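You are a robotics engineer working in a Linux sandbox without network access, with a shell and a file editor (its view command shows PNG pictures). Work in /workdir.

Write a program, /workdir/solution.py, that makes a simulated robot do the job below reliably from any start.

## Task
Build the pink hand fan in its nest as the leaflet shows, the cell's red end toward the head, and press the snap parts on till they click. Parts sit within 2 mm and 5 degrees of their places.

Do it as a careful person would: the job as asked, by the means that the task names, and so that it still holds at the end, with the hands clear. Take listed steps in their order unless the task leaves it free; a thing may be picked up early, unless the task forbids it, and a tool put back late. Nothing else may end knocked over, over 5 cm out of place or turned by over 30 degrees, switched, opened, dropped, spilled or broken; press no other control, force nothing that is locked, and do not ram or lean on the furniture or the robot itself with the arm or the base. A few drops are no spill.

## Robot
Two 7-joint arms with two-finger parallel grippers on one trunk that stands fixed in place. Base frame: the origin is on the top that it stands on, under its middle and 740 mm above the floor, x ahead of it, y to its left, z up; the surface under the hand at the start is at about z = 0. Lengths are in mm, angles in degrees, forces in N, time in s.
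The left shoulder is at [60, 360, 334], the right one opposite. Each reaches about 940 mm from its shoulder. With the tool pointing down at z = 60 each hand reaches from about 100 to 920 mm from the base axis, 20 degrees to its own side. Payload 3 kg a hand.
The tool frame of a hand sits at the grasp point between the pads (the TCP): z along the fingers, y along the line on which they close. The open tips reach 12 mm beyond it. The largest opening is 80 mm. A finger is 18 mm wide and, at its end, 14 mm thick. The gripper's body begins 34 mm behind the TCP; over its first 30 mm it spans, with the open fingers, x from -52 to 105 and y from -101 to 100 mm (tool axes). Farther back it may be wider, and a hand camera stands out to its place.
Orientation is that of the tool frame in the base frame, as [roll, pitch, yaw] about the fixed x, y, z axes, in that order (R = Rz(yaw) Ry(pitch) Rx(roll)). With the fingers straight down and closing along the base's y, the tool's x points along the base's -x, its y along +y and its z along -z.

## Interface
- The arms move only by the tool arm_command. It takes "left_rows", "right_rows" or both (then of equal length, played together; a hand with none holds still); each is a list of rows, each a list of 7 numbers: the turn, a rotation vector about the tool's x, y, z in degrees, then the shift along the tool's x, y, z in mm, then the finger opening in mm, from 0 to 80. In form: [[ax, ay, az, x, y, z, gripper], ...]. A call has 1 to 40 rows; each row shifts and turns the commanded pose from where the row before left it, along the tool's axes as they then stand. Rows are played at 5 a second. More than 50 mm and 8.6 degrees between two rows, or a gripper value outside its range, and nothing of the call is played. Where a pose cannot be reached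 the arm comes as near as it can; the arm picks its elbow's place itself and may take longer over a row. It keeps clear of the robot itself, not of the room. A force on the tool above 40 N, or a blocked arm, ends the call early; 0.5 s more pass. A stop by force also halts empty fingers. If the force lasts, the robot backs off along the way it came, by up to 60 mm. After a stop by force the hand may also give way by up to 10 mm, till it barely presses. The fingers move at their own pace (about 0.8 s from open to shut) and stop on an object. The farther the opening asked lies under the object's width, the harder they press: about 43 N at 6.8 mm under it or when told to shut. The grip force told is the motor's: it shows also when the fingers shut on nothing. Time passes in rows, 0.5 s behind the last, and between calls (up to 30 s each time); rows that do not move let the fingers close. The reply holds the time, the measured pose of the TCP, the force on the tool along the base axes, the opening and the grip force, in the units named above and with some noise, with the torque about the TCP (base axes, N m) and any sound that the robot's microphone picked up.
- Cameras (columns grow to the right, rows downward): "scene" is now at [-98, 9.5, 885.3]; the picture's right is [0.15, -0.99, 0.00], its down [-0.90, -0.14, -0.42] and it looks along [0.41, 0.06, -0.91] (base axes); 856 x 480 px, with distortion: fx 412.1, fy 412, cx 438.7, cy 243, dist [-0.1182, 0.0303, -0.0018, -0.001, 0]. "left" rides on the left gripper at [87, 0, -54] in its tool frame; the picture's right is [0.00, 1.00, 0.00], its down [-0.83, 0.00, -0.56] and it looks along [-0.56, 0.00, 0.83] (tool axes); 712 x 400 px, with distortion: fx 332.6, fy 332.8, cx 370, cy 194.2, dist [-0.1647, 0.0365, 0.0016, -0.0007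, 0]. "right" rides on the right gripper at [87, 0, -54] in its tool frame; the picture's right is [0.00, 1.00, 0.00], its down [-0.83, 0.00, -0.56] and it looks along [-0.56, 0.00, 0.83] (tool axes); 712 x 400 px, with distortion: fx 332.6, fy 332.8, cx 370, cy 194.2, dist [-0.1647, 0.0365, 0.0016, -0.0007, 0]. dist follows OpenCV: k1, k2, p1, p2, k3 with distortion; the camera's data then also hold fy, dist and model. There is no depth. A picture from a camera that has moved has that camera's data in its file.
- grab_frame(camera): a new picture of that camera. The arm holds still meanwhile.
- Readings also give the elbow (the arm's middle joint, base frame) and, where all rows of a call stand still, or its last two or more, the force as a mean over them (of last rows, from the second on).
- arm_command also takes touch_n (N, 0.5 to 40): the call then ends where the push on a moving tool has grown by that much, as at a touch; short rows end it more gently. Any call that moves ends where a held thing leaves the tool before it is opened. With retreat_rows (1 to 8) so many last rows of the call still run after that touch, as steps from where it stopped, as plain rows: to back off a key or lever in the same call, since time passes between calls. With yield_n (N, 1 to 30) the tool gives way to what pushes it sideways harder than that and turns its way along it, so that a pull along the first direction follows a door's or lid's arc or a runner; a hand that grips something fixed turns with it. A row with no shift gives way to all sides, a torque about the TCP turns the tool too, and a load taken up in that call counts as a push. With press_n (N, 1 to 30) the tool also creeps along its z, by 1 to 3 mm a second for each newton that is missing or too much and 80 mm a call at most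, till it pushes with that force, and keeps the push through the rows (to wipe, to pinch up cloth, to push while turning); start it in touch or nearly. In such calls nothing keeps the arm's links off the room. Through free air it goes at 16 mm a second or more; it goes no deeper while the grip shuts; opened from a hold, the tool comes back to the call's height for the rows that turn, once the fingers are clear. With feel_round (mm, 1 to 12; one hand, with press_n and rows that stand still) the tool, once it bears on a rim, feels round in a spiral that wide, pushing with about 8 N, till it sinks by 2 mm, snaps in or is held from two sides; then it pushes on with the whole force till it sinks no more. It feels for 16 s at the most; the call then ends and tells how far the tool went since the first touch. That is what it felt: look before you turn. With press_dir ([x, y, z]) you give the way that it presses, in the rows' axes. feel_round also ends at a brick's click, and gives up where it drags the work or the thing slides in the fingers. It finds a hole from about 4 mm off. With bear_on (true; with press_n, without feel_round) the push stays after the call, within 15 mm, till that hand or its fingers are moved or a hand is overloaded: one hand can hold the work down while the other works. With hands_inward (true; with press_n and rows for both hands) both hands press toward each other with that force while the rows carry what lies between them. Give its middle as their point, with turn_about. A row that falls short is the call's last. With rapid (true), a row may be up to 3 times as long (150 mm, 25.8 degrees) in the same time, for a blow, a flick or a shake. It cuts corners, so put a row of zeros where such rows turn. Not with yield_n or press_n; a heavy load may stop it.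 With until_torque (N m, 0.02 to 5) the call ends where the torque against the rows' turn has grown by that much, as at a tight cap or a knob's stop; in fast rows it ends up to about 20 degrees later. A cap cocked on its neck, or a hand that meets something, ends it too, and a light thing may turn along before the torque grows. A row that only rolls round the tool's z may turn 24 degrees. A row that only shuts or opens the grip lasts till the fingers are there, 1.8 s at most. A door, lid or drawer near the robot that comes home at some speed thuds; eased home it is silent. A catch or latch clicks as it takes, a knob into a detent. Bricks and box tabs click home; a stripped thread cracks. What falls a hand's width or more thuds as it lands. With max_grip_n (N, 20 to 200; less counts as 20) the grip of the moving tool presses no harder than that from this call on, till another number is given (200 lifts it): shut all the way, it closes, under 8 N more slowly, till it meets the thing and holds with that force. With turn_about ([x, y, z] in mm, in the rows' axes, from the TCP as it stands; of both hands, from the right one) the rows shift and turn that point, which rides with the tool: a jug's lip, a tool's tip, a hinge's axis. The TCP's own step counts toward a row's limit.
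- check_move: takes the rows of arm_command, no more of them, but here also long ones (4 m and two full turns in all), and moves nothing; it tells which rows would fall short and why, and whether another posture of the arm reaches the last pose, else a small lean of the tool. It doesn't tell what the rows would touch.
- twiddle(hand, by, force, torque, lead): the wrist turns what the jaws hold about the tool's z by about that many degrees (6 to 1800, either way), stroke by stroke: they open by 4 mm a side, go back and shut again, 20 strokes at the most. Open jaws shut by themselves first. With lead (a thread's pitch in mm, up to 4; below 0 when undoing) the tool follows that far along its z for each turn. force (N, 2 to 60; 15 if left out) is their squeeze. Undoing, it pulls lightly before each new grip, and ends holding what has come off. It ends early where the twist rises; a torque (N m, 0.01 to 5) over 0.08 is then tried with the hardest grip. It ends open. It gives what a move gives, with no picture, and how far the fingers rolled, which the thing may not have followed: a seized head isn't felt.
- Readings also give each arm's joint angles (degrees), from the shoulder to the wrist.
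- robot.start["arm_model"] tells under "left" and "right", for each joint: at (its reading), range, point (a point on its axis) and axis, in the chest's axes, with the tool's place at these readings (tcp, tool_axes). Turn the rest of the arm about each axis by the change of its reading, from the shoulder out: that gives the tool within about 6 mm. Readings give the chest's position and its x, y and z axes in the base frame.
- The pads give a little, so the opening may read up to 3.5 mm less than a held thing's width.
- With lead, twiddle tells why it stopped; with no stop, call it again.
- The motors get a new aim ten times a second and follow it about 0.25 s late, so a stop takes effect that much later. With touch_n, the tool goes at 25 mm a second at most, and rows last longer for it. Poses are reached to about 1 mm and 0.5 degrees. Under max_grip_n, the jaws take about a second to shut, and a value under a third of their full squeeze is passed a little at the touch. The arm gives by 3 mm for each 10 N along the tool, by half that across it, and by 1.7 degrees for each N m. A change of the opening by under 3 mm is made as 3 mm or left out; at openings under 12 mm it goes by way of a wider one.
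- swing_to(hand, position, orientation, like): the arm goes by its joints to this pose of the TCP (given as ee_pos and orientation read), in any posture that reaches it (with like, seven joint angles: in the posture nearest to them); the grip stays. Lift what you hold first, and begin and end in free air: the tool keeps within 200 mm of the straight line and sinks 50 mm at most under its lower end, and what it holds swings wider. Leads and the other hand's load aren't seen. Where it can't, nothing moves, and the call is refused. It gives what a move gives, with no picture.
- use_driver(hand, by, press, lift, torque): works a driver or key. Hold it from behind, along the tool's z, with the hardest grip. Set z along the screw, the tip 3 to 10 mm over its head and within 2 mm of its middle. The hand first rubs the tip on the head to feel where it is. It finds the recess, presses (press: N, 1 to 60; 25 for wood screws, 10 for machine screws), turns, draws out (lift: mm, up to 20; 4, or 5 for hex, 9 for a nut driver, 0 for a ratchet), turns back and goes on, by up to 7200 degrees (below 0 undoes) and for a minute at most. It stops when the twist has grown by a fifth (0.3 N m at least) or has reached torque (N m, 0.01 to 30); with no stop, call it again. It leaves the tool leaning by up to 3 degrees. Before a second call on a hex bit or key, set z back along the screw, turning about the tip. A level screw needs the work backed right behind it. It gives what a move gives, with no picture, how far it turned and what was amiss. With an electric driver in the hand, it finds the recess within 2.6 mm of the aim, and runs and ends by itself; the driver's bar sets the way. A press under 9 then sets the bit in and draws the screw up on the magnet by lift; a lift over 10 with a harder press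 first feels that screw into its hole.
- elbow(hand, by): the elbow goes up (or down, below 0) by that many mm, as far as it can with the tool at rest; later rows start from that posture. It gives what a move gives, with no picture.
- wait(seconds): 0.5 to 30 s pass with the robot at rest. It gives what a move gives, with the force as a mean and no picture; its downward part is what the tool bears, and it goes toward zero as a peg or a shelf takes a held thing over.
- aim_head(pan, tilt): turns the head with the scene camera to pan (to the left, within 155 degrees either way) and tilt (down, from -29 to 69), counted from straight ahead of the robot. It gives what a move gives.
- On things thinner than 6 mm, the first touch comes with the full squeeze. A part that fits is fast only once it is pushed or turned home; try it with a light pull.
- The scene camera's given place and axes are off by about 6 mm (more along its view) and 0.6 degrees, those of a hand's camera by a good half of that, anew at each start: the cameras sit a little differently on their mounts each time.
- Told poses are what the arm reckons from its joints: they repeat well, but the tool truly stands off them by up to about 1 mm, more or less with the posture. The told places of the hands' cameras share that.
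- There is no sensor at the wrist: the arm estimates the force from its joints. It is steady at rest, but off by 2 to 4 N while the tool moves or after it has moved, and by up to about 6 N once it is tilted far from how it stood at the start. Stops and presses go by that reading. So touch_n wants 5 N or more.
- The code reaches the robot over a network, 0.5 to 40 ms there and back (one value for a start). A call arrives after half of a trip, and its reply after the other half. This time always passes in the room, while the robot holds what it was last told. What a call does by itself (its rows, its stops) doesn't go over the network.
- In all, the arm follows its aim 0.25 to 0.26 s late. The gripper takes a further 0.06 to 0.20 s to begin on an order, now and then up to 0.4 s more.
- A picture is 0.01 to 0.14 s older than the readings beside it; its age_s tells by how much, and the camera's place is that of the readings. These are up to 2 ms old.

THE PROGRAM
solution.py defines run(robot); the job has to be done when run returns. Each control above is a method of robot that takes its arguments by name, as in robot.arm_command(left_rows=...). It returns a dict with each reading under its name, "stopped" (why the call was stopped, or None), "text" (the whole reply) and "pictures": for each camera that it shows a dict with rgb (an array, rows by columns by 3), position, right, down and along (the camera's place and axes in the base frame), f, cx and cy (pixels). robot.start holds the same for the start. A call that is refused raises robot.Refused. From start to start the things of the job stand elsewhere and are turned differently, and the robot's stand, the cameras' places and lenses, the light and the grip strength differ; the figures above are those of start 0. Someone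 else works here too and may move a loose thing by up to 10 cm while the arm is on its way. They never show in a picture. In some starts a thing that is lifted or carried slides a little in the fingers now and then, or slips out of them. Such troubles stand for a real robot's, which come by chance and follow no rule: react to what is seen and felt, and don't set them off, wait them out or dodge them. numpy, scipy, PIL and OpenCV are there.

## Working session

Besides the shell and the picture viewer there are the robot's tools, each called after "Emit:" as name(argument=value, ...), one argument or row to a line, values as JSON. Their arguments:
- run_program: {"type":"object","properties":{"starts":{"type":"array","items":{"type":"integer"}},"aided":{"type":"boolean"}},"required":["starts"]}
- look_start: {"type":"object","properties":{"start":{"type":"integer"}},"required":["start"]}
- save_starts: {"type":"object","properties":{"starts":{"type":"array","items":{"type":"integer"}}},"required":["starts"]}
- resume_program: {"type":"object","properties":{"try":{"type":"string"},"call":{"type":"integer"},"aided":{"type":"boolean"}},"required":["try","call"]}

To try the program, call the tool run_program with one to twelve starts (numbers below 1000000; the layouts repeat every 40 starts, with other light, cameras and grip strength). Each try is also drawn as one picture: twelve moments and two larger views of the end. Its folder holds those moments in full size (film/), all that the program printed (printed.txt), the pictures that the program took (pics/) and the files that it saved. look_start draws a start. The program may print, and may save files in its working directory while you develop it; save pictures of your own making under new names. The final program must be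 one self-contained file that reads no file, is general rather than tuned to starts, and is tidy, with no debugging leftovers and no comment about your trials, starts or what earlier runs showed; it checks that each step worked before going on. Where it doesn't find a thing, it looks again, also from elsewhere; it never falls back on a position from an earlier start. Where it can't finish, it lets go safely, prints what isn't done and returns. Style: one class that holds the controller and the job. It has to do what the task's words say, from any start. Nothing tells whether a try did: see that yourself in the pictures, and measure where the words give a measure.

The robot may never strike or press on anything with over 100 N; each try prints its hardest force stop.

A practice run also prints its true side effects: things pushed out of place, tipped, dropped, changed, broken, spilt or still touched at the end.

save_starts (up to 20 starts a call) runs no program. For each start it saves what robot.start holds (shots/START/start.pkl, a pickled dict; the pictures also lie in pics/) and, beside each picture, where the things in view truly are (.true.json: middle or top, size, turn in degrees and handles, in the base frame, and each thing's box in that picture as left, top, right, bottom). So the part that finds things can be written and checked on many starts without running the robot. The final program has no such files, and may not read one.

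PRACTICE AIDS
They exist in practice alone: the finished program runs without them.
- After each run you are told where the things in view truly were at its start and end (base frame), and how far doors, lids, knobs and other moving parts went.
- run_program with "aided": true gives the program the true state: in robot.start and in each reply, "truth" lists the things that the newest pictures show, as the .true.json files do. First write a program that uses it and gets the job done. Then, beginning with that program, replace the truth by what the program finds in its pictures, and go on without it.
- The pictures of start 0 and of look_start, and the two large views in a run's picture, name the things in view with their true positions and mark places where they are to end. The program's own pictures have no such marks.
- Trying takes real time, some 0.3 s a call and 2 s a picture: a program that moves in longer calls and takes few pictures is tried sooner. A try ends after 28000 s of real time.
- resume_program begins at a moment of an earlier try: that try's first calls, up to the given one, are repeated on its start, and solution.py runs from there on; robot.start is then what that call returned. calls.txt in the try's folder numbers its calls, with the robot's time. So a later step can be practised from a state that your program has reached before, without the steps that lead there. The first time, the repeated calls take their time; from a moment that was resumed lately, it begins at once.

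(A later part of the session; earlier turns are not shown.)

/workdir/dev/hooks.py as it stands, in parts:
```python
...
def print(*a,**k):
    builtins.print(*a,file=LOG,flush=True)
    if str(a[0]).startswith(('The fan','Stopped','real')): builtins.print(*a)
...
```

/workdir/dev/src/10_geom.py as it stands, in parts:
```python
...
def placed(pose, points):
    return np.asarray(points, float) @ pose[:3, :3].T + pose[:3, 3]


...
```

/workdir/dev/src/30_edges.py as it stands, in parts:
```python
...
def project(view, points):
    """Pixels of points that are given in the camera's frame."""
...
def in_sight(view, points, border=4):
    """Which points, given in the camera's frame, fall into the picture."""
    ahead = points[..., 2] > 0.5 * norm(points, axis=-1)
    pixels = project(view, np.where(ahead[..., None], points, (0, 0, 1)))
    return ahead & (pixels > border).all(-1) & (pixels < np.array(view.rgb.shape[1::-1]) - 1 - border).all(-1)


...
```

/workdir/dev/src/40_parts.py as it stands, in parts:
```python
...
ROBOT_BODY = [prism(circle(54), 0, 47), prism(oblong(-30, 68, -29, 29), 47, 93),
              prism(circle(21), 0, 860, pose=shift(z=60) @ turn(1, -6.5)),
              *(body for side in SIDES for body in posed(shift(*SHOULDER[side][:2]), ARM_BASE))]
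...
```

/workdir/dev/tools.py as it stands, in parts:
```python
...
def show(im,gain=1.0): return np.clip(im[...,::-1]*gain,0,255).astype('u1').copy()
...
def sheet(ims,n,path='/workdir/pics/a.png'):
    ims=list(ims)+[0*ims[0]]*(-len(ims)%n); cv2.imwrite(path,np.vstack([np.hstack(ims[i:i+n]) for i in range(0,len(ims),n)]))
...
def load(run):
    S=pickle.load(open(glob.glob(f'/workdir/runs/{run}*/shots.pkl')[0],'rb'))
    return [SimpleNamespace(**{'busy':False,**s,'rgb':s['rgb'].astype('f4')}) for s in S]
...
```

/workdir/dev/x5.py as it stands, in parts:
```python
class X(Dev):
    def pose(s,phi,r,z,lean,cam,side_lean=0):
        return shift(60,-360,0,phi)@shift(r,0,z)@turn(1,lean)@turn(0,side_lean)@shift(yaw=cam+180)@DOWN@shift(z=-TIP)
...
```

```bash
cd /workdir; cat dev/src/80_job*
```

```text
class FanBuilder(FanBuilder):  #JOIN
    # ------------------------------------------------------------ taking and setting down

    def seat_plan(self, side, name, in_hand):
        """The easiest way for an arm to hold a part over its seat: cost, posture and the part's yaw there."""
        bodies, in_tool, options = self.obstacles(name), np.r_[HAND_BALLS, finger_balls(PARTS[name].main.width)], []
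        for yaw in PARTS[name].turns:
            goal = self.nest @ self.fan @ PARTS[name].seat @ shift(yaw=yaw) @ inv(in_hand)
            posture, cost = self.posture_for(side, [shift(z=HOVER) @ goal, goal], bodies, in_tool)
            options.append((cost + 0.3 * abs(wrapped(yaw_of(goal @ DOWN) - yaw_of(self.nest))), posture, yaw))
        return min(options, key=lambda option: option[0])

    def plain_grips(self, name):
        """Grips square to a part, from which it can go straight to its seat."""
        main = PARTS[name].main
        for yaw in main.yaws:
            tool = self.places[name] @ main_grip(name, yaw)
            if clearance(placed(tool, HAND_BALLS[:, :3]), HAND_BALLS[:, 3], COLUMNS).min() > 2:
                yield SimpleNamespace(tool=tool, width=main.width, odd=0, plain=True, drawn=None)

    def leaning_grips(self, name):
        """Grips for a part in a tight spot. A steep one, or one with little of the part between the pads, only draws it out."""
        pose, part, asides = self.places[name], PARTS[name], np.arange(0, 9.1, 0.5)
        outward = min((pose[:3, 3] - SHOULDER[side] for side in SIDES), key=norm)
        heading = np.degrees(np.arctan2(outward[1], outward[0])) if part.round else yaw_of(pose)
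        for way, pitch, roll in product(part.spare, (0, 12, -12, 22, -22, 28, -28, 33, -33, 42, 48), (0, 10, -10)):
            sines = np.abs(np.sin(np.radians([pitch, roll])))
            tips, top = placed(pose, [(way.x, 0, way.tips), (way.x, 0, way.top)])
            tips[2] += sines @ (8, way.width / 2 + 20)
            for yaw, skew in product(way.yaws, (0, 10, -10) if abs(pitch) > 25 else (0,)):
                tool = shift(*tips, heading + yaw + skew) @ DOWN @ turn(1, pitch) @ turn(0, roll) @ shift(z=-TIP)
                back = -np.sign(pitch) * unit(tool[:3, 0] * (1, 1, 0))
                centres = placed(tool, HAND_BALLS[:, :3]) + asides[:, None, None] * back
                allowed = asides[clearance(centres, HAND_BALLS[:, 3], COLUMNS).min(1) > 0.8]
                if not len(allowed):
                    continue
                tool = shift(*allowed[0] * back) @ tool
                depth = TIP - placed(inv(tool), top)[2] - sines[1] * way.width / 2
                odd = (3 * tilt_of(inv(pose) @ tool @ DOWN) + 2 * abs(roll) + 3 * abs(skew) + abs(way.x - part.main.x) + 10 * allowed[0]
                       + 30 * max(0, 4.5 - depth) + 80 * (way.width != part.main.width))
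                draws = pitch and pose[2, 3] < 2 and (depth < 2.5 or allowed[0] > 5 or pitch > 40)
                if depth > (0.5 if draws else 2.5):
                    drawn = shift(*20 * back + (0, 0, 0.5)) @ tool if draws else None
                    yield SimpleNamespace(tool=tool, width=way.width, odd=odd, plain=False, drawn=drawn)

    def clear_grips(self, name, grips):
        """Those of some grips that keep clear of other things, each with the fingers' opening, easiest first."""
        point, clear = self.places[name][None, :3, 3], []
        others = [body for body in self.obstacles(name) if clearance(point, 300.0, [body])[0] < 0]
        for grip, slack in product(grips, (15, 9)):
            hand = np.r_[HAND_BALLS, finger_balls(grip.width + slack)]
            poses = [grip.tool, grip.tool @ shift(z=-20)] + [grip.drawn] * (grip.drawn is not None)
            path = np.array([placed(pose, hand[:, :3]) for pose in poses])
            gap = np.minimum(self.gaps(path, hand[:, 3], others), path[..., 2] - hand[:, 3] + 10 * (hand[:, 2] > -20))
            gap = (gap - 2 * (hand[:, 2] < -20)).min()
            if gap > 1:
                hover = grip.tool @ shift(z=-HOVER)
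                blind = self.is_hidden(grip.tool[:3, 3], hover)
                cost = grip.odd + 10 * max(0, 8 - gap) + 2 * (15 - slack) + 100 * blind
                clear.append(SimpleNamespace(**vars(grip), opening=grip.width + slack, hover=hover, hand=hand,
                                             blind=blind, cost=cost))
        return sorted(clear, key=lambda grip: grip.cost)

    def is_barred(self, side, tool):
        """Whether a grip like this one has failed before."""
        return any(side == other and norm(tool - bad) < 6 and tilt_of(inv(bad) @ tool) < 4
                   and abs(yaw_of(inv(bad) @ tool)) < 10 for other, bad in self.barred)

    def choose_grip(self, name, for_seat, leaning=True):
        """The best clear and reachable way to take a part, or None."""
        pose, part, onward, options = self.places[name], PARTS[name], {}, []
        upright = tilt_of(pose) < 3 and pose[2, 3] < 2
        for grips in (self.plain_grips(name), self.leaning_grips(name) if leaning else ()):
            for grip in self.clear_grips(name, grips):
                least = min(onward.values(), default=0) if grip.plain else 400
                if options and grip.cost + least * for_seat > min(option.cost for option in options):
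                    break
                for side in (side for side in self.nest_for if not self.is_barred(side, grip.tool)):
                    posture, effort = self.posture_for(side, [grip.hover, grip.tool], self.obstacles(), grip.hand)
                    if posture is None:
                        continue
                    option = SimpleNamespace(**vars(grip), side=side, posture=posture, part=pose)
                    if part.round and name not in TURNS:
                        option.part = pose @ shift(yaw=yaw_of(inv(pose) @ grip.tool @ DOWN))
                    direct = for_seat and upright and grip.plain and not grip.blind
                    way = side, direct, part.round or (inv(grip.tool) @ pose)[0, 0] > 0
                    if way not in onward:
                        onward[way] = min(400, self.seat_plan(side, name, inv(grip.tool) @ option.part)[0]) if direct else 400
                    stretch = max(0, norm((grip.tool[:3, 3] - SHOULDER[side])[:2]) - 620)
                    option.direct = onward[way] < 400
                    option.cost += effort + 0.5 * stretch + onward[way] * for_seat
                    options.append(option)
            if options and min(option.cost for option in options) < 250 + 400 * for_seat:
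                break
        return min(options, key=lambda option: option.cost, default=None)

    def look_down_on(self, name):
        """A view of a part from well above, with whichever hand gets there."""
        point = self.places[name][:3, 3]
        for distance in (200, 280):
            for side in sorted(self.nest_for, key=lambda side: abs(norm((point - SHOULDER[side])[:2]) - 450)):
                view = self.view_from(side, point, distance, range(0, 360, 45))
                if view:
                    return view
        return None

    def hover_over(self, name, for_seat):
        """Finds a part, measures it from close by and returns the grip over which a hand then stands, or None."""
        view, sure, blocked = None, False, 0
        for _ in range(14):
            if name not in self.places and not self.search(name):
                return None
            grip = self.choose_grip(name, for_seat)
            there = grip is not None and view is not None and self.stands_over(grip)
            if grip is None or (not sure and (there or grip.blind)):
                blocked += grip is None
                view = self.look_down_on(name) if blocked < 4 else None
                if view is None and grip is None:
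                    return None
            else:
                self.set_fingers(grip.side, grip.opening)
                if there and self.can_glide(grip.side, grip.tool):
                    grip.view = view
                    return grip
                if there or not (self.take_turn(grip.side) and self.travel(grip.side, grip.posture)):
                    self.barred.append((grip.side, grip.tool))
                    continue
                if grip.blind:
                    continue
                view = self.snap(grip.side)
            sure = view is not None and self.examine(view, name)
        return None

    def stands_over(self, grip):
        way = inv(self.tool(grip.side)) @ grip.hover
        return (norm(way[:3, 3]) < 15 and norm(turn_vector(way)) < 20
                and np.abs(self.joints(grip.side) - grip.posture).max() < 30)

    def note_loose(self):
        """Enters the part that leaves the hand as lying below it."""
        pose = self.tool(self.held.side) @ self.held.pose
        self.places[self.held.name] = shift(*pose[:2, 3], 0, yaw_of(pose))
        self.held = None

    def holds(self):
        """Whether the fingers still stand at the held part's width."""
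        if self.held and abs(self.state[self.held.side + "_grip_width"] - self.held.width + 1) > 4:
            self.note_loose()
        return self.held is not None

    def take(self, name, grip):
        """Goes down on a part, grips and lifts it, and tells whether it is in the hand."""
        side = grip.side
        if all(self.glide(side, grip.tool @ shift(z=-rise), 5, touch_n=8) for rise in (32, 6)):
            self.glide(side, grip.tool, 2, touch_n=8)
        if norm(self.tool(side)[:3, 3] - grip.tool[:3, 3]) < 3:
            self.set_fingers(side, 0)
            in_hand = inv(self.tool(side)) @ grip.part
            in_hand[1, 3] -= placed(in_hand, placed(inv(grip.part) @ grip.tool, (0, 0, TIP)))[1]
            self.held = SimpleNamespace(side=side, name=name, pose=in_hand, width=grip.width)
        if not self.holds():
            self.set_fingers(side, grip.opening)
            self.barred.append((side, grip.tool))
        elif grip.drawn is not None:
            self.glide(side, grip.drawn, 3, touch_n=8)
            self.note_loose()
            self.set_fingers(side, grip.opening)
        else:
            del self.places[name]
            if grip.direct:
                self.measure_grip(grip, self.snap(side))
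        for goal in (self.tool(side) @ shift(z=-30), grip.hover):
            self.glide(side, goal, 10)
        return self.holds()

    def measure_grip(self, grip, view):
        """Measures how a part sits in the fingers, from the views of it before and after they shut."""
        held, tool = self.held, self.tool(grip.side)
        before, after, stood = inv(grip.view.pose) @ tool, inv(view.pose) @ tool, inv(tool) @ grip.part

        def poses_for(numbers):
            x, y, z, yaw, y_before, yaw_before = numbers
            return [before @ shift(x, y_before, z, yaw_before) @ stood, after @ shift(x, y, z, yaw) @ held.pose]

        turning = 0.6 if held.name in TURNS else 0.01
        numbers, share, _ = fit_edges([grip.view, view], MODELS[held.name], poses_for,
                                      [1.5, 0.3, 0.08, turning, 0.5, turning], (8, 5, 3, 2.5))
        if share > 0.55:
            held.pose = shift(*numbers[:4]) @ held.pose
        held.view, held.gripped = view, held.pose

    def follow_slide(self, view):
        """Finds how the held part has slid between the pads since it was gripped; False if that can't be told."""
        held, camera = self.held, inv(self.mount[self.held.side])
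        model, best, scores = posed(camera @ held.gripped, MODELS[held.name]), np.zeros(3), []
        for reach, step in ((0, 1), ((9, 12, 0), 0.6), ((1.5, 1.5, 6), 0.75), ((0.5, 0.5, 1), 0.25)):
            tries = best + list(product(*(np.arange(-far, far + 0.01, step) for far in np.broadcast_to(reach, 3))))
            slides = [shift(x, 0, z + TIP - 4) @ turn(1, pitch) @ shift(z=4 - TIP) for x, z, pitch in tries]
            merit = follow(held.view, view, model, camera @ slides @ inv(camera)) - np.abs(tries) @ (0.04, 0.004, 0.01)
            best, slide = tries[merit.argmax()], slides[merit.argmax()]
            scores.append(merit.max())
        slid = scores[-1] > scores[0] + 0.07
        held.pose = slide @ held.gripped if slid else held.gripped
        return scores[-1] > 0.3 and not (slid and (abs(best[0]) > 4 or abs(best[2]) > 3))

    def lower(self, side, goal, overshoot, shy=np.eye(4)):
        """Lowers the hand toward a pose and a little beyond until it touches; returns how far above the pose it is."""
        self.glide(side, shy @ shift(z=35) @ goal)
        for pose, step in ((shy @ shift(z=21), 4), (shift(z=17), 2), (shift(z=11), 3), (shift(z=-overshoot), 1.5)):
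            if not self.glide(side, pose @ goal, step, touch_n=7):
                break
        return self.tool(side)[2, 3] - goal[2, 3]

    def let_go(self, side, slack=9):
        """Opens the fingers a little and draws the hand up."""
        self.set_fingers(side, self.state[side + "_grip_width"] + slack)
        self.held = None
        self.glide(side, shift(z=HOVER) @ self.tool(side), 12)

    def is_handy(self, name, places):
        """Whether, with the loose things at these places, a part can go straight to its seat when its turn comes."""
        now = self.built, self.places
        self.built, self.places = list(PARTS)[:list(PARTS).index(name)], places
        grip = self.choose_grip(name, True, leaning=False)
        self.built, self.places = now
        return grip is not None and grip.direct and grip.cost < 450

    def free_spots(self):
        """Postures and tool poses that stand the held part on the mat, first those from which it is handy."""
        side, name, main = self.held.side, self.held.name, PARTS[self.held.name].main
        bodies, in_tool = self.obstacles() + COLUMNS, self.tool_balls(side)
        spots = placed(self.nest, [(x, y, 0) for x in range(-300, 100, 25) for y in range(-500, 401, 25)])
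        spots = spots[self.gaps(spots + (0, 0, 5), 35.0, bodies) > 0]
        awkward = {arm: 2 * np.maximum(np.abs(norm((spots - SHOULDER[arm])[:, :2], axis=1) - 480) - 140, 0) for arm in SIDES}
        onward = [awkward[arm] + min(400, self.seat_plan(arm, name, inv(main_grip(name, yaw)))[0])
                  for arm in self.nest_for for yaw in main.yaws[:2]]
        cramped = np.maximum(240 - cdist(spots[:, :2], [(0, 0), *(SHOULDER[arm][:2] for arm in SIDES)]).min(1), 0)
        cost = 0.2 * norm(spots - self.tool(side)[:3, 3], axis=1) + np.min(onward, 0) + awkward[side] / 2 + 2 * cramped
        hand = np.r_[HAND_BALLS + (0, 0, 0, 8), finger_balls(main.width + 16) + (0, 0, 0, 14)]
        ground = balls(range(-180, 71, 10), range(-60, 61, 10), (3,), 10)
        around = np.r_[ground[clearance(ground[:, :3], 7.0, MODELS[name]) < 0],
                       np.c_[placed(main_grip(name, 0), hand[:, :3]), hand[:, 3]]]
        order, unhandy = np.argsort(cost), []
        for first in range(0, len(order), 8):
            options = []
            for i, yaw in product(order[first:first + 8], yaw_of(self.nest) + np.arange(0, 360, 45)):
                pose = shift(*spots[i], yaw) @ shift(-main.x)
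                if self.gaps(placed(pose, around[:, :3]), around[:, 3], bodies).min() > 0:
                    goal = pose @ inv(self.held.pose)
                    posture, effort = self.posture_for(side, [shift(z=HOVER) @ goal, goal], bodies, in_tool)
                    options += [(cost[i] + effort, pose, posture, goal)] * (posture is not None)
            for _, pose, posture, goal in sorted(options, key=lambda option: option[0])[:5]:
                if len(unhandy) < 40 and self.is_handy(name, {**self.places, name: pose}):
                    yield posture, goal
                else:
                    unhandy.append((posture, goal))
        yield from unhandy

    def put_aside(self):
        """Stands the held part on a free spot of the mat; False if it is lost on the way."""
        side, name = self.held.side, self.held.name
        for posture, goal in islice(self.free_spots(), 12):
            arrived = self.travel(side, posture)
            if not self.holds():
                return False
            if arrived and self.can_glide(side, goal):
                self.lower(side, goal, 8)
                kept = self.holds()
                if kept:
                    self.note_loose()
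                self.let_go(side, 14)
                return kept
        raise RuntimeError(f"there is no room to set the {name} down")

    # ------------------------------------------------------------ fitting the parts

    def fit_fan(self, view):
        """The pose of the back shell, which has some play in the nest, or of its place there, as a hand's view shows it."""
        fan = [body for name in self.built for body in posed(PARTS[name].seat, MODELS[name])]
        covers, nest = [solid(body.corners) for body in fan], self.nest_for[view.camera]
        fit = fit_pose([view], NEST + posed(self.fan, covers), nest, [1.2, 1.2, 0.6, 0.02, 0.02, 0.2], (8, 5, 3, 2.5))
        nest = fit.pose if fit.share > 0.6 and fit.count > 40 else nest
        if fan:
            shell = len(MODELS["back shell"])
            blocks = posed(shift(z=-PLATE), [solid(body.corners) for body in NEST])
            fit = fit_pose([view], blocks + fan[:shell] + covers[shell:], nest @ shift(z=PLATE),
                           [0.5, 0.8, 0.02, 0.01, 0.01, 0.4], (4, 2.5, 2.5))
            self.fan = inv(nest) @ fit.pose if fit.share > 0.6 else shift(z=PLATE)
        return nest @ self.fan

    def press(self, side, limit, lowest, rest):
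        """Pushes down, harder by steps, until it clicks, the push reaches a limit or the tool sinks to a height."""
        for _ in range(16):
            self.call("arm_command", **{side + "_rows": [[0, 0, 0, 0, 0, 1.2, self.opening[side]]]})
            if self.clicked or self.force(side)[2] - rest > limit or self.tool(side)[2, 3] < lowest:
                break
        slack = max(0.0, self.force(side)[2] - rest) / 3.2
        self.call("arm_command", **{side + "_rows": [[0, 0, 0, 0, 0, -slack, self.opening[side]]]})

    def seat(self, yaw, feel):
        """Measures the held part and its seat from above and lowers the one into the other.

        Returns the tool's pose for the seated part, or None with the hand raised again.
        """
        side, name, part = self.held.side, self.held.name, PARTS[self.held.name]
        above, view = self.tool(side), self.snap(side)
        if not self.holds() or not self.follow_slide(view):
            return None
        view.covers = view.covers + posed(inv(self.mount[side]) @ self.held.pose, MODELS[name])
        fan = self.fit_fan(view)
        goal = fan @ part.seat @ shift(yaw=yaw) @ inv(self.held.pose)
        if not self.can_glide(side, goal):
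            return None
        height = self.lower(side, goal, 3, shift(*-part.shy * fan[:3, 0]))
        if feel and part.snaps + 2 < height < part.snaps + 10 and self.holds():
            self.call("arm_command", **{side + "_rows": [[0] * 7] * 3}, press_n=8, feel_round=3)
            height = self.tool(side)[2, 3] - goal[2, 3]
        if height < part.snaps + 2 and self.holds():
            return goal
        self.glide(side, shift(z=20) @ self.tool(side), 5)
        self.glide(side, above, 10)
        return None

    def insert(self):
        """Brings the held part to its seat, presses it home and lets go of it. Tells whether that worked."""
        side, name, part = self.held.side, self.held.name, PARTS[self.held.name]
        _, posture, yaw = self.seat_plan(side, name, self.held.pose)
        if posture is None or not self.travel(side, posture):
            return False
        self.clicked, rest, goal = False, self.force(side)[2], None
        for feel in (False, False, True):
            if goal is None and self.holds():
                goal = self.seat(yaw, feel)
        if goal is None:
            return False
        seated = goal @ self.held.pose
        self.press(side, 28 if part.snaps else 15, goal[2, 3] - 1.5, rest)
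        self.let_go(side)
        if part.snaps and not self.clicked:
            top = pose_of(placed(seated, (0, 0, part.thumb[0] + TIP)), goal[:3, :3])
            self.set_fingers(side, part.thumb[1])
            self.lower(side, top, 1)
            self.press(side, 33, top[2, 3] - 3, rest)
            proud = self.tool(side)[2, 3] - top[2, 3]
            self.glide(side, shift(z=HOVER) @ goal, 12)
            if not self.clicked and abs(proud) > 1:
                self.places[name] = shift(z=max(proud, 0)) @ seated
                return False
        self.built.append(name)
        return True

    def move_aside(self, name, only_if_askew=False):
        """Moves a part to a free spot of the mat and tells whether it now lies there."""
        for _ in range(5):
            grip = self.hover_over(name, False)
            if grip is None:
                return False
            if only_if_askew and tilt_of(grip.part) < 3 and grip.part[2, 3] < 2:
                return True
            if self.take(name, grip) and self.put_aside():
                return True
        return False

    def clear_the_way(self):
        """Moves the parts aside that lie on the nest, on or against other things, or too near the fan to come."""
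        for name, part in PARTS.items():
            if name not in self.places:
                continue
            corners = np.concatenate([body.corners for body in posed(self.places[name], MODELS[name])]) * (1, 1, 0)
            gap = clearance(corners, 0.0, posed(self.nest @ shift(z=-5), NEST[:1])).min()
            if gap < 39 and name != "back shell" and not self.is_handy(name, {name: self.places[name]}):
                self.move_aside(name)
            elif part.rides or gap < -4:
                self.move_aside(name, only_if_askew=True)

    def install(self, name):
        """Takes a part and fits it, over again where something goes amiss."""
        moved = {name, "cell rest"}
        for _ in range(9):
            grip = self.hover_over(name, True)
            if grip is None:
                apart = {other: norm((pose - self.places.get(name, np.inf))[:2, 3]) for other, pose in self.places.items()}
                neighbour = min(set(apart) - moved, key=apart.get, default=None)
                if neighbour is None or apart[neighbour] > 150:
                    raise RuntimeError(f"the {name} was not found or can't be reached")
                moved.add(neighbour)
                self.move_aside(neighbour)
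            elif self.take(name, grip) and grip.direct and self.insert():
                return
            if self.holds():
                self.put_aside()
        raise RuntimeError(f"the {name} would not go into its place")

    def build(self):
        """Does the whole job, and says what is left where it can't."""
        try:
            self.get_bearings()
            for side in SIDES:
                self.rise(side)
            for side in SIDES:
                self.calibrate(side)
            self.survey()
            self.clear_the_way()
            for name in PARTS:
                self.install(name)
            print("The fan is built.")
        except (RuntimeError, self.robot.Refused) as trouble:
            print(f"Stopped: {trouble}. Not fitted: {', '.join(name for name in PARTS if name not in self.built)}.")
        if self.holds():
            self.set_down()
        for side in SIDES:
            self.park(side)

    def set_down(self):
        """Lets go of the held part on a free spot or, failing that, on whatever lies below the hand."""
        try:
            self.put_aside()
        except (RuntimeError, self.robot.Refused):
            side = self.held.side
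            self.glide(side, shift(z=-150) @ self.tool(side), 4, touch_n=7)
            self.let_go(side)


def run(robot):
    FanBuilder(robot).build()
```

```bash
cd /workdir; cat dev/src/hooks.py 2>/dev/null || cat dev/hooks.py; cat dev/tools.py dev/lib.py dev/ed.py dev/build.py; ls dev runs
```

```text
import pickle,time,traceback
np.set_printoptions(suppress=True,linewidth=200,precision=2)
def six(T): return np.r_[T[:3,3],turn_vector(T)]
TN={'fan back shell':'back shell','small fan motor':'motor','motor clamp ring':'clamp ring','six-bladed rotor':'rotor','front guard':'front guard','guard badge':'badge','rechargeable cell':'cell','switch board':'switch board','handle shell':'handle shell','push button':'push button','hand fan leaflet':'leaflet','cell rest':'cell rest'}
import builtins
LOG=open('log.txt','w')
def print(*a,**k):
    builtins.print(*a,file=LOG,flush=True)
    if str(a[0]).startswith(('The fan','Stopped','real')): builtins.print(*a)
FOLLOW=[]; follow0=follow
def follow(*a):
    r=follow0(*a); FOLLOW.append(r.max()); return r
class Dev(FanBuilder):
    def __init__(s,robot):
        super().__init__(robot); s.shots=[]; s.truth={}; s.note(robot.start); s.tag=''; s.n=0; s.pressing=False; s.log=None
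    def note(s,r):
        for t in r.get('truth') or []: s.truth[TN.get(t['name'],t['name'])]=t
    def call(s,c,**a):
        try: r=super().call(c,**a)
        except s.robot.Refused as e:
            print('  REFUSED',c,a.get('hand'),np.round(a.get('position',0)),np.round(s.joints(a['hand'])).astype(int).tolist() if 'hand' in a else '',np.round(a.get('like',0)).astype(int).tolist(),str(e)[:30]); raise
        s.note(r); s.n+=1
        if c=='swing_to' and (r['stopped'] or np.abs(s.joints(a['hand'])-a['like']).max()>8): print('  swing',a['hand'],np.round(a['position']),np.round(a['like']),np.round(s.joints(a['hand'])-a['like']),r['stopped'])
        if s.pressing and c=='arm_command': side=[k for k in SIDES if k+'_rows' in a][0]; s.plog.append('%.1f/%.0f'%((s.tool(side)-s.goal)[2,3],s.force(side)[2]))
        if r.get('heard') and not s.pressing: print('  HEARD',r['heard'],s.n)
        if r.get('stopped') and 'as much as was asked' not in r['stopped']: print('  STOP',s.n,c,r['stopped'][:200])
        if 'feel_round' in a: print('  FEEL',r['stopped'])
        return r
    def snap(s,cam):
        v=super().snap(cam); d=dict(vars(v)); d['rgb']=np.clip(v.rgb,0,255).astype('u1'); d['tag']=s.tag; d['mount']=s.mount[cam]
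        if cam in SIDES: d['tool']=s.tool(cam); d['w']=s.state[cam+'_grip_width']
        d.update(truth=dict(s.truth),nest=s.nest,fan=s.fan,built=list(s.built),places=dict(s.places),held=s.held and {k:v for k,v in vars(s.held).items() if k!='view'},time=s.state['time'],flat=np.packbits(s.flat),room=[solid(b.corners) for b in s.room],leaflet=s.leaflet,nest_for=dict(s.nest_for),joints={k:s.joints(k) for k in SIDES}); s.shots.append(d); return v
    def route(s,side,goal,refused):
        t=time.process_time(); p=super().route(side,goal,refused); t=time.process_time()-t
        if p is None or len(p)>2 or t>1: print('  route',side,np.round(tool_at(side,goal)[:3,3]),None if p is None else len(p),len(refused),round(t,1))
        return p
    def calibrate(s,side):
        s.tag='nest'; super().calibrate(side); print('calib',side,six(s.mount[side]),six(s.nest_for[side])[[0,1,5]] if side in s.nest_for else None,s.gains[side],s.state['time'])
    def survey(s):
        s.tag='scene'; super().survey(); print('survey',s.n,' '.join(f'{n.split()[-1]}({p[0,3]:.0f},{p[1,3]:.0f})' for n,p in s.places.items()))
    def search(s,n):
        print(' search',n); r=super().search(n); print(' search ->',r); return r
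    def install(s,n): print('=====',n,s.n,s.state['time']); super().install(n)
    def hover_over(s,n,f):
        s.tag='hover '+n; return super().hover_over(n,f)
    def choose_grip(s,n,f,leaning=True):
        t=time.process_time(); g=super().choose_grip(n,f,leaning)
        if not leaning: print(' handy?',n,np.round(s.places[n][:2,3]),round(yaw_of(s.places[n])),g and (g.side,round(g.cost),g.direct)); return g
        print(' grip',n,None if g is None else (g.side,round(g.cost),'direct' if g.direct else 'aside',g.opening,round(yaw_of(g.tool@DOWN)),round(tilt_of(g.tool@DOWN)),'drawn' if g.drawn is not None else '','blind' if g.blind else '',np.round(g.posture).astype(int).tolist()),round(time.process_time()-t,1)); return g
    def fit_part(s,v,n,g):
        f=super().fit_part(v,n,g); print(' fit',n,six(f.pose)[:3],round(yaw_of(f.pose)),'tilt',round(tilt_of(f.pose)),round(f.share,2),f.count); return f
    def examine(s,v,n):
        r=super().examine(v,n)
        if not r: print(' unsure',n,n in s.places)
        return r
    def take(s,n,g):
        r=super().take(n,g); print(' take',r,s.n,s.state[g.side+'_grip_width'],s.state[g.side+'_finger_force']); return r
    def measure_grip(s,g,v):
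        s.shots[-1]['tag']='gripped '+s.held.name; was=s.held.pose; super().measure_grip(g,v); print(' gripped',six(s.held.pose@inv(was))[[0,1,2,5]],s.rel())
    def rel(s):
        t=s.truth.get(s.held.name)
        return t and ('TRUE',placed(inv(s.tool(s.held.side)),t['centre']).round(1).tolist(),t['tilt'],round(wrapped(t['yaw']+90-yaw_of(s.tool(s.held.side)@DOWN),180)))
    def glide(s,side,goal,step=20.0,**o):
        r=super().glide(side,goal,step,**o)
        if s.log is not None: s.log.append((s.tool(side)-goal)[:3,3].round(1).tolist())
        return r
    def follow_slide(s,v):
        r=super().follow_slide(v); print(' slide',r,six(s.held.pose@inv(s.held.gripped))[[0,2,4]],np.round(FOLLOW[-4:],2),s.rel()); return r
    def fit_fan(s,v):
        p=super().fit_fan(v); print(' fan',six(inv(s.nest_for[v.camera])@p@inv(s.fan))[[0,1,2,5]],six(s.fan)[[0,1,5]]); return p
    def lower(s,side,goal,*o):
        s.log=[]; h=super().lower(side,goal,*o); s.goal=goal; print(' lower',round(h,1),s.log[-3:],s.force(side),s.n); s.log=None; return h
    def press(s,side,limit,lowest,rest):
        n=s.n; s.plog=[]; s.pressing=True; super().press(side,limit,lowest,rest); s.pressing=False; print(' press',s.clicked,' '.join(s.plog),(s.tool(side)-s.goal)[:2,3])
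    def insert(s):
        s.tag='over '+s.held.name; n=s.held.name; r=super().insert()
        t=s.truth.get(n); print(' insert',r,t and (t['centre'],t['foot_top_z'],t['yaw'],t['tilt'])); return r
    def move_aside(s,n,**k): print('--- move aside',n,k); return super().move_aside(n,**k)
    def put_aside(s):
        n=s.held.name; s.tag='aside '+n; r=super().put_aside(); print(' aside',n,r,six(s.places[n])[[0,1,5]] if n in s.places else None); return r
def run(robot):
    x=Dev(robot); t=time.time()
    try: x.build()
    finally: pickle.dump(x.shots,open('shots.pkl','wb')); print('real',round(time.time()-t),'cpu',round(time.process_time()))
np.set_printoptions(suppress=True,linewidth=200,precision=2)
def show(im,gain=1.0): return np.clip(im[...,::-1]*gain,0,255).astype('u1').copy()
def overlay(view,model,pose,size=400,reach=2.5,gain=1.0,pad=12):
    pc=inv(view.pose)@pose; point,pix,nrm,w=find_edges(view,model,pc,reach); q=project(view,placed(pc,point))
    if not len(q): return np.zeros((size,size,3),'u1')
    c=(q.max(0)+q.min(0))/2; r=(q.max(0)-q.min(0)).max()/2+pad; sc=size/(2*r)
    M=np.array([[-sc,0,size/2+sc*c[0]],[0,-sc,size/2+sc*c[1]]])
    im=cv2.warpAffine(show(view.rgb,gain),M,(size,size),flags=cv2.INTER_CUBIC)
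    f=lambda u:tuple(int(round(v)) for v in M@[u[0],u[1],1])
    for a,b,k in zip(q,pix,w):
        if k>0: cv2.line(im,f(a),f(b),(0,0,255),1)
        cv2.circle(im,f(a),1,(255,255,0) if k>.3 else (255,0,255),-1)
    return im
def sheet(ims,n,path='/workdir/pics/a.png'):
    ims=list(ims)+[0*ims[0]]*(-len(ims)%n); cv2.imwrite(path,np.vstack([np.hstack(ims[i:i+n]) for i in range(0,len(ims),n)]))
def six(T): return np.r_[T[:3,3],turn_vector(T)]
def startview(s,cam='scene',gain=1.3):
    d=pickle.load(open(f'/workdir/shots/{s}/start.pkl','rb')); p=d['pictures'][cam]
    R=Rotation.from_matrix(np.array([p['right'],p['down'],p['along']]).T).as_matrix()
    v=SimpleNamespace(camera=cam,pose=pose_of(p['position'],R),rgb=p['rgb'].astype('f4')*gain,focal=np.array([p['f'],p['fy']]),centre=np.array([p['cx'],p['cy']]),dist=p['dist'],covers=[],busy=False)
    if cam!='scene': v.covers=posed(inv(v.pose)@pose_of(d[cam+'_ee_pos'],Rotation.from_euler('xyz',d[cam+'_orientation'],degrees=True).as_matrix()),finger_bodies(80))
    return v
def upright(im): return np.ascontiguousarray(im[::-1,::-1])
NM={'back shell':'back','motor':'motor','clamp ring':'ring','rotor':'rotor','front guard':'guard','badge':'badge','cell':'cell','switch board':'board','handle shell':'handle','push button':'button','cell rest':'rest'}
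CX={'back shell':-60,'switch board':-4}
def load(run):
    S=pickle.load(open(glob.glob(f'/workdir/runs/{run}*/shots.pkl')[0],'rb'))
    return [SimpleNamespace(**{'busy':False,**s,'rgb':s['rgb'].astype('f4')}) for s in S]
def load_rigid(run):
    S=load(run)
    for side in SIDES:
        V=[v for v in S if v.camera==side]
        if len(V)<3: continue
        off=np.mean([(v.pose@inv(v.mount))[:3,3]-placed(v.tool,(86.6,0,-53.6)) for v in V],0)*(1,1,0)
        M=[inv(v.tool)@shift(*-off)@v.pose@inv(v.mount) for v in V]
        m=pose_of(np.mean([k[:3,3] for k in M],0),Rotation.from_matrix([k[:3,:3] for k in M]).mean().as_matrix())
        for v in V:
            v.pose=v.tool@m@v.mount; v.off=off; v.covers=posed(inv(v.pose)@v.tool,finger_bodies(v.w))
    return S
import glob,pickle,json,sys,time
for _f in sorted(glob.glob('/workdir/dev/src/*.py')): exec(compile(open(_f).read(),_f,'exec'))
exec(open('/workdir/dev/tools.py').read())
from truth import *
def sub(p,old,new,count=1):
    p='/workdir/dev/'+p; s=open(p).read(); assert old in s,(p,old[:60]); open(p,'w').write(s.replace(old,new,count))
def cut(p,a,b,new):
    p='/workdir/dev/'+p; s=open(p).read(); i=s.index(a); j=s.index(b,i) if b else len(s); open(p,'w').write(s[:i]+new+s[j:])
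ARM,EDG,PAR,MAP,CLS,CAL,JOB,HK=('src/20_arm.py','src/30_edges.py','src/40_parts.py','src/50_maps.py','src/60_class.py','src/70_calib.py','src/80_job.py','hooks.py')
import glob,sys,re
src=''.join(open(f).read() for f in sorted(glob.glob('/workdir/dev/src/*.py')))
src=re.sub(r'class FanBuilder\(FanBuilder\):  #JOIN\n','',src)
for extra in sys.argv[1:]: src+='\n\n'+open('/workdir/dev/'+extra).read()
open('/workdir/solution.py','w').write(src)
compile(src,'solution.py','exec'); print(len(src.splitlines()),'lines')
dev:
backcams.pkl
base.py
build.py
dims.py
e1.py
e2.py
e3.py
e4.py
ed.py
edge.py
f_nest.py
f_parts.py
f_parts2.py
f_parts3.py
fx37.pkl
hooks.py
kin.py
lib.py
nest37.pkl
nests.pkl
replay.py
sm
src
t.py
t1.py
t2.py
t3.py
t_cal.py
t_edge.py
t_fan.py
t_fit.py
t_grip.py
t_held.py
t_leaf.py
t_map.py
t_nest.py
t_plan.py
t_r41.py
t_r67.py
t_ref.py
t_slide.py
t_spot.py
t_x.py
tl
tools.py
truth.py
vt.py
x1.py
x2.py
x3.py
x4.py
x5.py
x6.py

runs:
003_start0
004_start0
005_start37
006_start37
007_start37
008_start38
009_start38
010_start38
011_start25
012_start38
013_start20
013_start22
013_start24
013_start25
014_start27
015_start17
015_start20
015_start21
015_start25
015_start28
015_start36
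015_start37
015_start7
016_start25
017_start28
018_start14
018_start17
018_start20
018_start21
018_start25
018_start28
018_start32
018_start33
018_start35
018_start37
018_start6
018_start7
019_start38
020_start38
021_start6
022_start40
022_start41
022_start42
022_start43
022_start44
022_start45
022_start48
022_start49
022_start50
022_start51
022_start52
022_start53
024_start55
024_start56
024_start58
024_start59
024_start62
024_start63
024_start64
024_start66
024_start67
024_start69
024_start70
024_start72
025_start101
025_start107
025_start108
025_start110
025_start111
025_start113
025_start114
025_start116
025_start119
025_start81
025_start86
025_start90
```

```bash
cd /workdir/dev; cat t_plan.py; cat t_map.py; cat t_fit.py; cat truth.py; cat sm tl
```

```text
import sys; sys.path.insert(0,'/workdir/dev')
from lib import *
N=pickle.load(open('/workdir/dev/nests.pkl','rb'))
def mock(s):
    d=pickle.load(open(f'/workdir/shots/{s}/start.pkl','rb')); b=FanBuilder(SimpleNamespace(start=d)); T=truth(s)
    n,plate=N[s]; b.gains['scene']=200/plate; v=b.view_of('scene',d['pictures']['scene'])
    b.nest=shift(*n[:2,3],0,yaw_of(n)); b.find_room(v)
    for side in SIDES:
        b.state[side+'_joint angles']=PARKED
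        if norm((placed(b.nest,(-60,0,0))-SHOULDER[side])[:2])<780 or ALL: b.nest_for[side]=b.nest
    for k,t in T.items():
        if 'unfinished' in k: b.room=b.room+[prism(oblong(-73,73,-26,26),0,68,pose=shift(*t['centre'][:2],0,t['yaw']+90))]
    for k in NM:
        if NM[k] in T:
            t=T[NM[k]]; b.places[k]=shift(*t['centre'][:2],(t['centre'][2]-9 if k=='cell' else t['foot_top_z'][0]) if k in('cell','switch board') and t['foot_top_z'][0]>=3 else 0,t['yaw']+90)@shift(-CX.get(k,0))
    return b
ALL=False
if __name__=='__main__':
  for s in map(int,sys.argv[1:]):
    b=mock(s); o=[]; t=time.time()
    for k in ['cell','switch board']:
        if k in b.places and b.places[k][2,3]>2:
            g=b.choose_grip(k,False); o.append(f'[{NM[k]} up:'+('NONE' if g is None else f'{g.side[0]}{g.cost:.0f}')+']'); del b.places[k]
    for k in PARTS:
        if k in b.places:
            g=b.choose_grip(k,True); del b.places[k]
            if g is None: o.append(NM[k]+':NONE')
            elif not g.direct or g.cost>250 : o.append(f'{NM[k]}:{g.side[0]}{"" if g.direct else "A"}{g.cost:.0f},t{tilt_of(g.tool@DOWN):.0f}{"D" if g.drawn is not None else ""}'+(',ends' if g.width==65 else ''))
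        b.built.append(k)
    print(s,''.join(x[0] for x in b.nest_for),' '.join(o),round(time.time()-t),flush=True)
from t_plan import *
def draw(b,x0=-60,x1=560,y0=-620,y1=120,sc=0.75,extra=()):
    im=np.full((int((x1-x0)*sc),int((y1-y0)*sc),3),255,'u1')
    px=lambda p:np.c_[(y1-p[:,1])*sc,(x1-p[:,0])*sc]
    def poly(c,col,fillit=False):
        h=cv2.convexHull((px(c)*16).astype(np.int32)); cv2.polylines(im,[h],True,col,1,cv2.LINE_AA,4)
    for body in b.room: poly(body.corners,(150,150,150))
    for body in posed(b.nest,b.station()): poly(body.corners,(0,120,0))
    for k,p in b.places.items():
        for body in posed(p,MODELS[k]): poly(body.corners,(200,0,0))
        q=px(p[None,:2,3])[0]; cv2.putText(im,NM[k],(int(q[0])+8,int(q[1])),0,.4,(0,0,200),1)
    for c,col in extra: poly(c,col)
    return im
if __name__=='__main__':
    ims=[]
    for s in map(int,sys.argv[1:]):
        b=mock(s); im=draw(b); cv2.putText(im,str(s),(5,20),0,.7,(0,0,0),2); ims.append(im)
    sheet(ims,3)
from lib import *
import re
def shots(pattern,runs):
    for run in runs:
        for i,v in enumerate(load(run)):
            m=re.match('hover (.*)',v.tag)
            if m and v.camera!='scene' and not v.held and re.search(pattern,m[1]) and m[1] in v.truth: yield run,i,m[1],v
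if __name__=='__main__':
  runs=sorted(r.split('/')[-2] for k in sys.argv[2:] for r in glob.glob(f'/workdir/runs/{k}*/shots.pkl'))
  for run,i,name,v in shots(sys.argv[1],runs):
    b=FanBuilder.__new__(FanBuilder); b.nest=v.nest; b.fan=v.fan; b.built=v.built; b.places=dict(v.places); b.misled=[]; b.carve=lambda v:0; b.room=[]
    if name not in b.places: continue
    fits=[]; f0=b.fit_part
    def fp(*a): f=f0(*a); fits.append(f); return f
    b.fit_part=fp; t0=time.time(); ok=b.examine(v,name); t=v.truth[name]
    if ok:
        p=b.places[name]; mid=np.concatenate([x.corners for x in MODELS[name]]); c=placed(p,(mid.max(0)+mid.min(0))/2); f=[f for f in fits if f.pose is p or np.allclose(f.pose,p)][-1]
        e=c-t['centre']; bad=norm(e[:2])>3 or abs(e[2])>2
        print(run,i,name,'z',t['centre'][2],'tilt',t['tilt'],round(tilt_of(p)),'err',e.round(1),round(wrapped(yaw_of(p)-t['yaw']-90)) if name in TURNS else '',round(f.share,2),f.count,'%.1fs'%(time.time()-t0),'<<<<' if bad else '')
    else: print(run,i,name,'NOT FOUND',t['centre'],[(round(f.share,2),f.count) for f in fits])
import json,glob,pickle,numpy as np
SHORT={'fan back shell':'back','small fan motor':'motor','motor clamp ring':'ring','six-bladed rotor':'rotor','front guard':'guard','guard badge':'badge','rechargeable cell':'cell','switch board':'board','handle shell':'handle','push button':'button','hand fan leaflet':'leaflet','cell rest':'rest'}
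def truth(s):
    T={}
    for f in glob.glob(f'/workdir/shots/{s}/pics/*.true.json'):
        for t in json.load(open(f))['things']:
            T[SHORT.get(t['name'],t['name']+str(t['centre']))]=t
    return T
#!/bin/bash
# sm RUN: notable lines of each start
for f in /workdir/runs/$1_start*/log.txt; do echo "## $(basename $(dirname $f))"; grep -E "STOP|REFUSED|None [0-9]|unsure|search ->|False|FEEL|HEARD|^Stopped|Trace|Error" $f | grep -vE "^ press False|handy|^  swing|move aside" | sed -E 's/\((left|right) hand\)//; s/; the commanded.*//; s/\(the readings.*//; s/\] \[.*it found no.*/]/' | cut -c1-110 | uniq | head -${2:-10}; done
#!/bin/bash
# tl RUN START PATTERN [N]: log from the first line matching PATTERN
awk -v p="$3" 'f||$0~p{f=1;print}' /workdir/runs/$1_start$2/log.txt | cut -c1-${5:-170} | head -${4:-40}
```

```bash
cd /workdir/dev; cat > t.py <<'E'
exec(open('/workdir/dev/lib.py').read())
for run in ('024_start70','025_start110'):
    S=load(run)
    for i,v in enumerate(S):
        if v.camera!='scene' and norm(v.pose[:2,3])<330: print(run,i,v.camera,v.tag,v.pose[:3,3].round(),v.pose[:3,2].round(2))
E
python t.py
```

```text
024_start70 0 left nest [239.  56. 216.] [ 0.49  0.28 -0.82]
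024_start70 5 right nest [218. 130. 216.] [ 0.56  0.   -0.83]
024_start70 8 right nest [284.  42. 145.] [ 0.    0.56 -0.83]
024_start70 15 right over back shell [261. 130. 128.] [ 0.56 -0.01 -0.83]
024_start70 19 left scene [251. -21. 248.] [-0.56 -0.01 -0.83]
024_start70 20 left scene [ 61.  -6. 152.] [ 0.11 -0.02 -0.99]
024_start70 24 left scene [251. -20. 248.] [-0.57 -0.01 -0.82]
024_start70 25 left scene [ 61.  -6. 153.] [ 0.11 -0.02 -0.99]
024_start70 29 left scene [251. -21. 249.] [-0.56 -0.01 -0.83]
024_start70 37 left scene [251. -20. 249.] [-0.56 -0.01 -0.83]
024_start70 42 left scene [116. -18. 248.] [ 0.57  0.01 -0.82]
025_start110 0 left nest [246.  56. 216.] [ 0.49  0.28 -0.83]
025_start110 5 right nest [218. 129. 215.] [ 0.56  0.   -0.83]
025_start110 8 right nest [284.  36. 145.] [ 0.    0.56 -0.83]
025_start110 12 left hover switch board [ 274. -151.  120.] [-0.03 -0.56 -0.83]
025_start110 16 right over back shell [259. 133. 125.] [ 0.56 -0.   -0.83]
025_start110 20 left scene [251. -19. 249.] [-0.56 -0.   -0.83]
025_start110 21 left scene [ 59.  -8. 153.] [ 0.11 -0.02 -0.99]
025_start110 25 left scene [252. -20. 248.] [-0.56 -0.   -0.83]
025_start110 26 left scene [ 60.  -8. 153.] [ 0.11 -0.02 -0.99]
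025_start110 30 left scene [251. -20. 248.] [-0.56 -0.   -0.83]
025_start110 38 left scene [252. -20. 248.] [-0.57 -0.   -0.82]
025_start110 42 left scene [115. -19. 249.] [ 0.56 -0.   -0.83]
```

```bash
cd /workdir/dev; cat > t.py <<'E'
exec(open('/workdir/dev/lib.py').read())
S=load('024_start70')
def wire(im,v,b,col,sc=1):
    c=b.corners; n=len(c)//2
    for i in range(n):
        for p,q in ((c[i],c[(i+1)%n]),(c[n+i],c[n+(i+1)%n]),(c[i],c[n+i])):
            pts=placed(inv(v.pose),np.linspace(p,q,20)); ok=in_sight(v,pts,-200)
            if ok.sum()>1: cv2.polylines(im,[(project(v,pts[ok])*sc).astype(np.int32)],False,col,1)
ims=[]
for i in (19,20):
    v=S[i]; im=cv2.resize(show(v.rgb,1.2),None,fx=1.6,fy=1.6,interpolation=cv2.INTER_CUBIC)
    wire(im,v,ROBOT_BODY[1],(0,255,255),1.6); ims.append(im)
sheet(ims,1)
E
python t.py
```

```text
(no output)
```

View /workdir/pics/a.png

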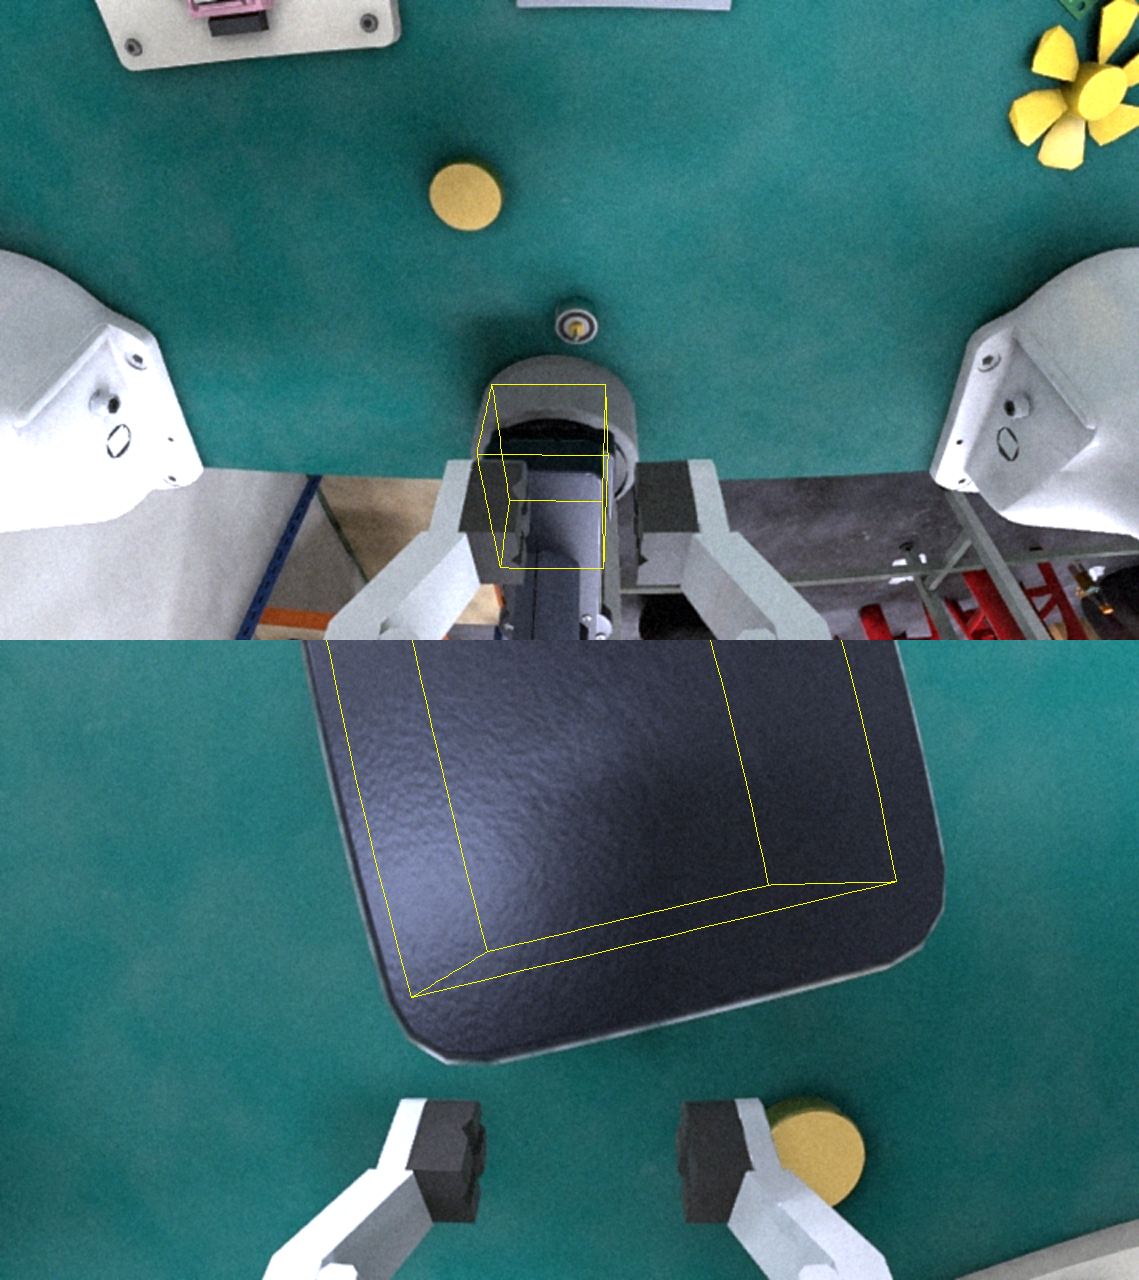

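```bash
cd /workdir/dev; cat > t.py <<'E'
exec(open('/workdir/dev/lib.py').read())
S=load('024_start70')
def ray(v,u):
    p=(np.array(u,float)-v.centre)/v.focal; r=np.r_[cv2.undistortPoints(p[None,None],np.eye(3),np.asarray(v.dist,float))[0,0],1]; return v.pose[:3,:3]@r
def at(v,u,z): r=ray(v,u); return v.pose[:3,3]+r*(z-v.pose[2,3])/r[2]
a,b=S[19],S[20]
for z in (70,80,90,93,96,100,104,108):
    print(z,'A front top',at(a,(560/1.6,473/1.6),z).round(1),'A right',at(a,(603/1.6,500/1.6),z).round(1),'A frontlow',at(a,(560/1.6,441/1.6),z).round(1),'| B front',at(b,(680/1.6,(1020-640)/1.6),z).round(1),'B l',at(b,(345/1.6,(830-640)/1.6),z).round(1),'B r',at(b,(925/1.6,(760-640)/1.6),z).round(1))
v=S[19]; im=cv2.resize(show(v.rgb[215:400,270:430],2.0),None,fx=5,fy=5,interpolation=cv2.INTER_CUBIC); cv2.imwrite('/workdir/pics/a.png',im)
E
python t.py
```

```text
70 A front top [26.6 -5.5 70. ] A right [  3.1 -28.4  70. ] A frontlow [51.5 -6.3 70. ] | B front [84.1  2.9 70. ] B l [ 42.4 -41.5  70. ] B r [52.2 52.5 70. ]
80 A front top [39.2 -6.3 80. ] A right [ 17. -28.  80.] A frontlow [62.7 -7.1 80. ] | B front [81.3  1.8 80. ] B l [ 44.7 -37.3  80. ] B r [53.3 45.3 80. ]
90 A front top [51.8 -7.2 90. ] A right [ 30.9 -27.5  90. ] A frontlow [73.9 -7.9 90. ] | B front [78.5  0.7 90. ] B l [ 46.9 -33.   90. ] B r [54.4 38.1 90. ]
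93 A front top [55.6 -7.4 93. ] A right [ 35.1 -27.4  93. ] A frontlow [77.2 -8.1 93. ] | B front [77.7  0.3 93. ] B l [ 47.6 -31.7  93. ] B r [54.7 36.  93. ]
96 A front top [59.3 -7.7 96. ] A right [ 39.3 -27.3  96. ] A frontlow [80.6 -8.4 96. ] | B front [76.9 -0.  96. ] B l [ 48.3 -30.4  96. ] B r [55.  33.8 96. ]
100 A front top [ 64.4  -8.  100. ] A right [ 44.8 -27.1 100. ] A frontlow [ 85.1  -8.7 100. ] | B front [ 75.7  -0.5 100. ] B l [ 49.2 -28.7 100. ] B r [ 55.5  31.  100. ]
104 A front top [ 69.4  -8.4 104. ] A right [ 50.4 -26.9 104. ] A frontlow [ 89.5  -9.  104. ] | B front [ 74.6  -0.9 104. ] B l [ 50.2 -27.  104. ] B r [ 55.9  28.1 104. ]
108 A front top [ 74.4  -8.7 108. ] A right [ 56.  -26.7 108. ] A frontlow [ 94.   -9.3 108. ] | B front [ 73.5  -1.4 108. ] B l [ 51.1 -25.3 108. ] B r [ 56.3  25.2 108. ]
```

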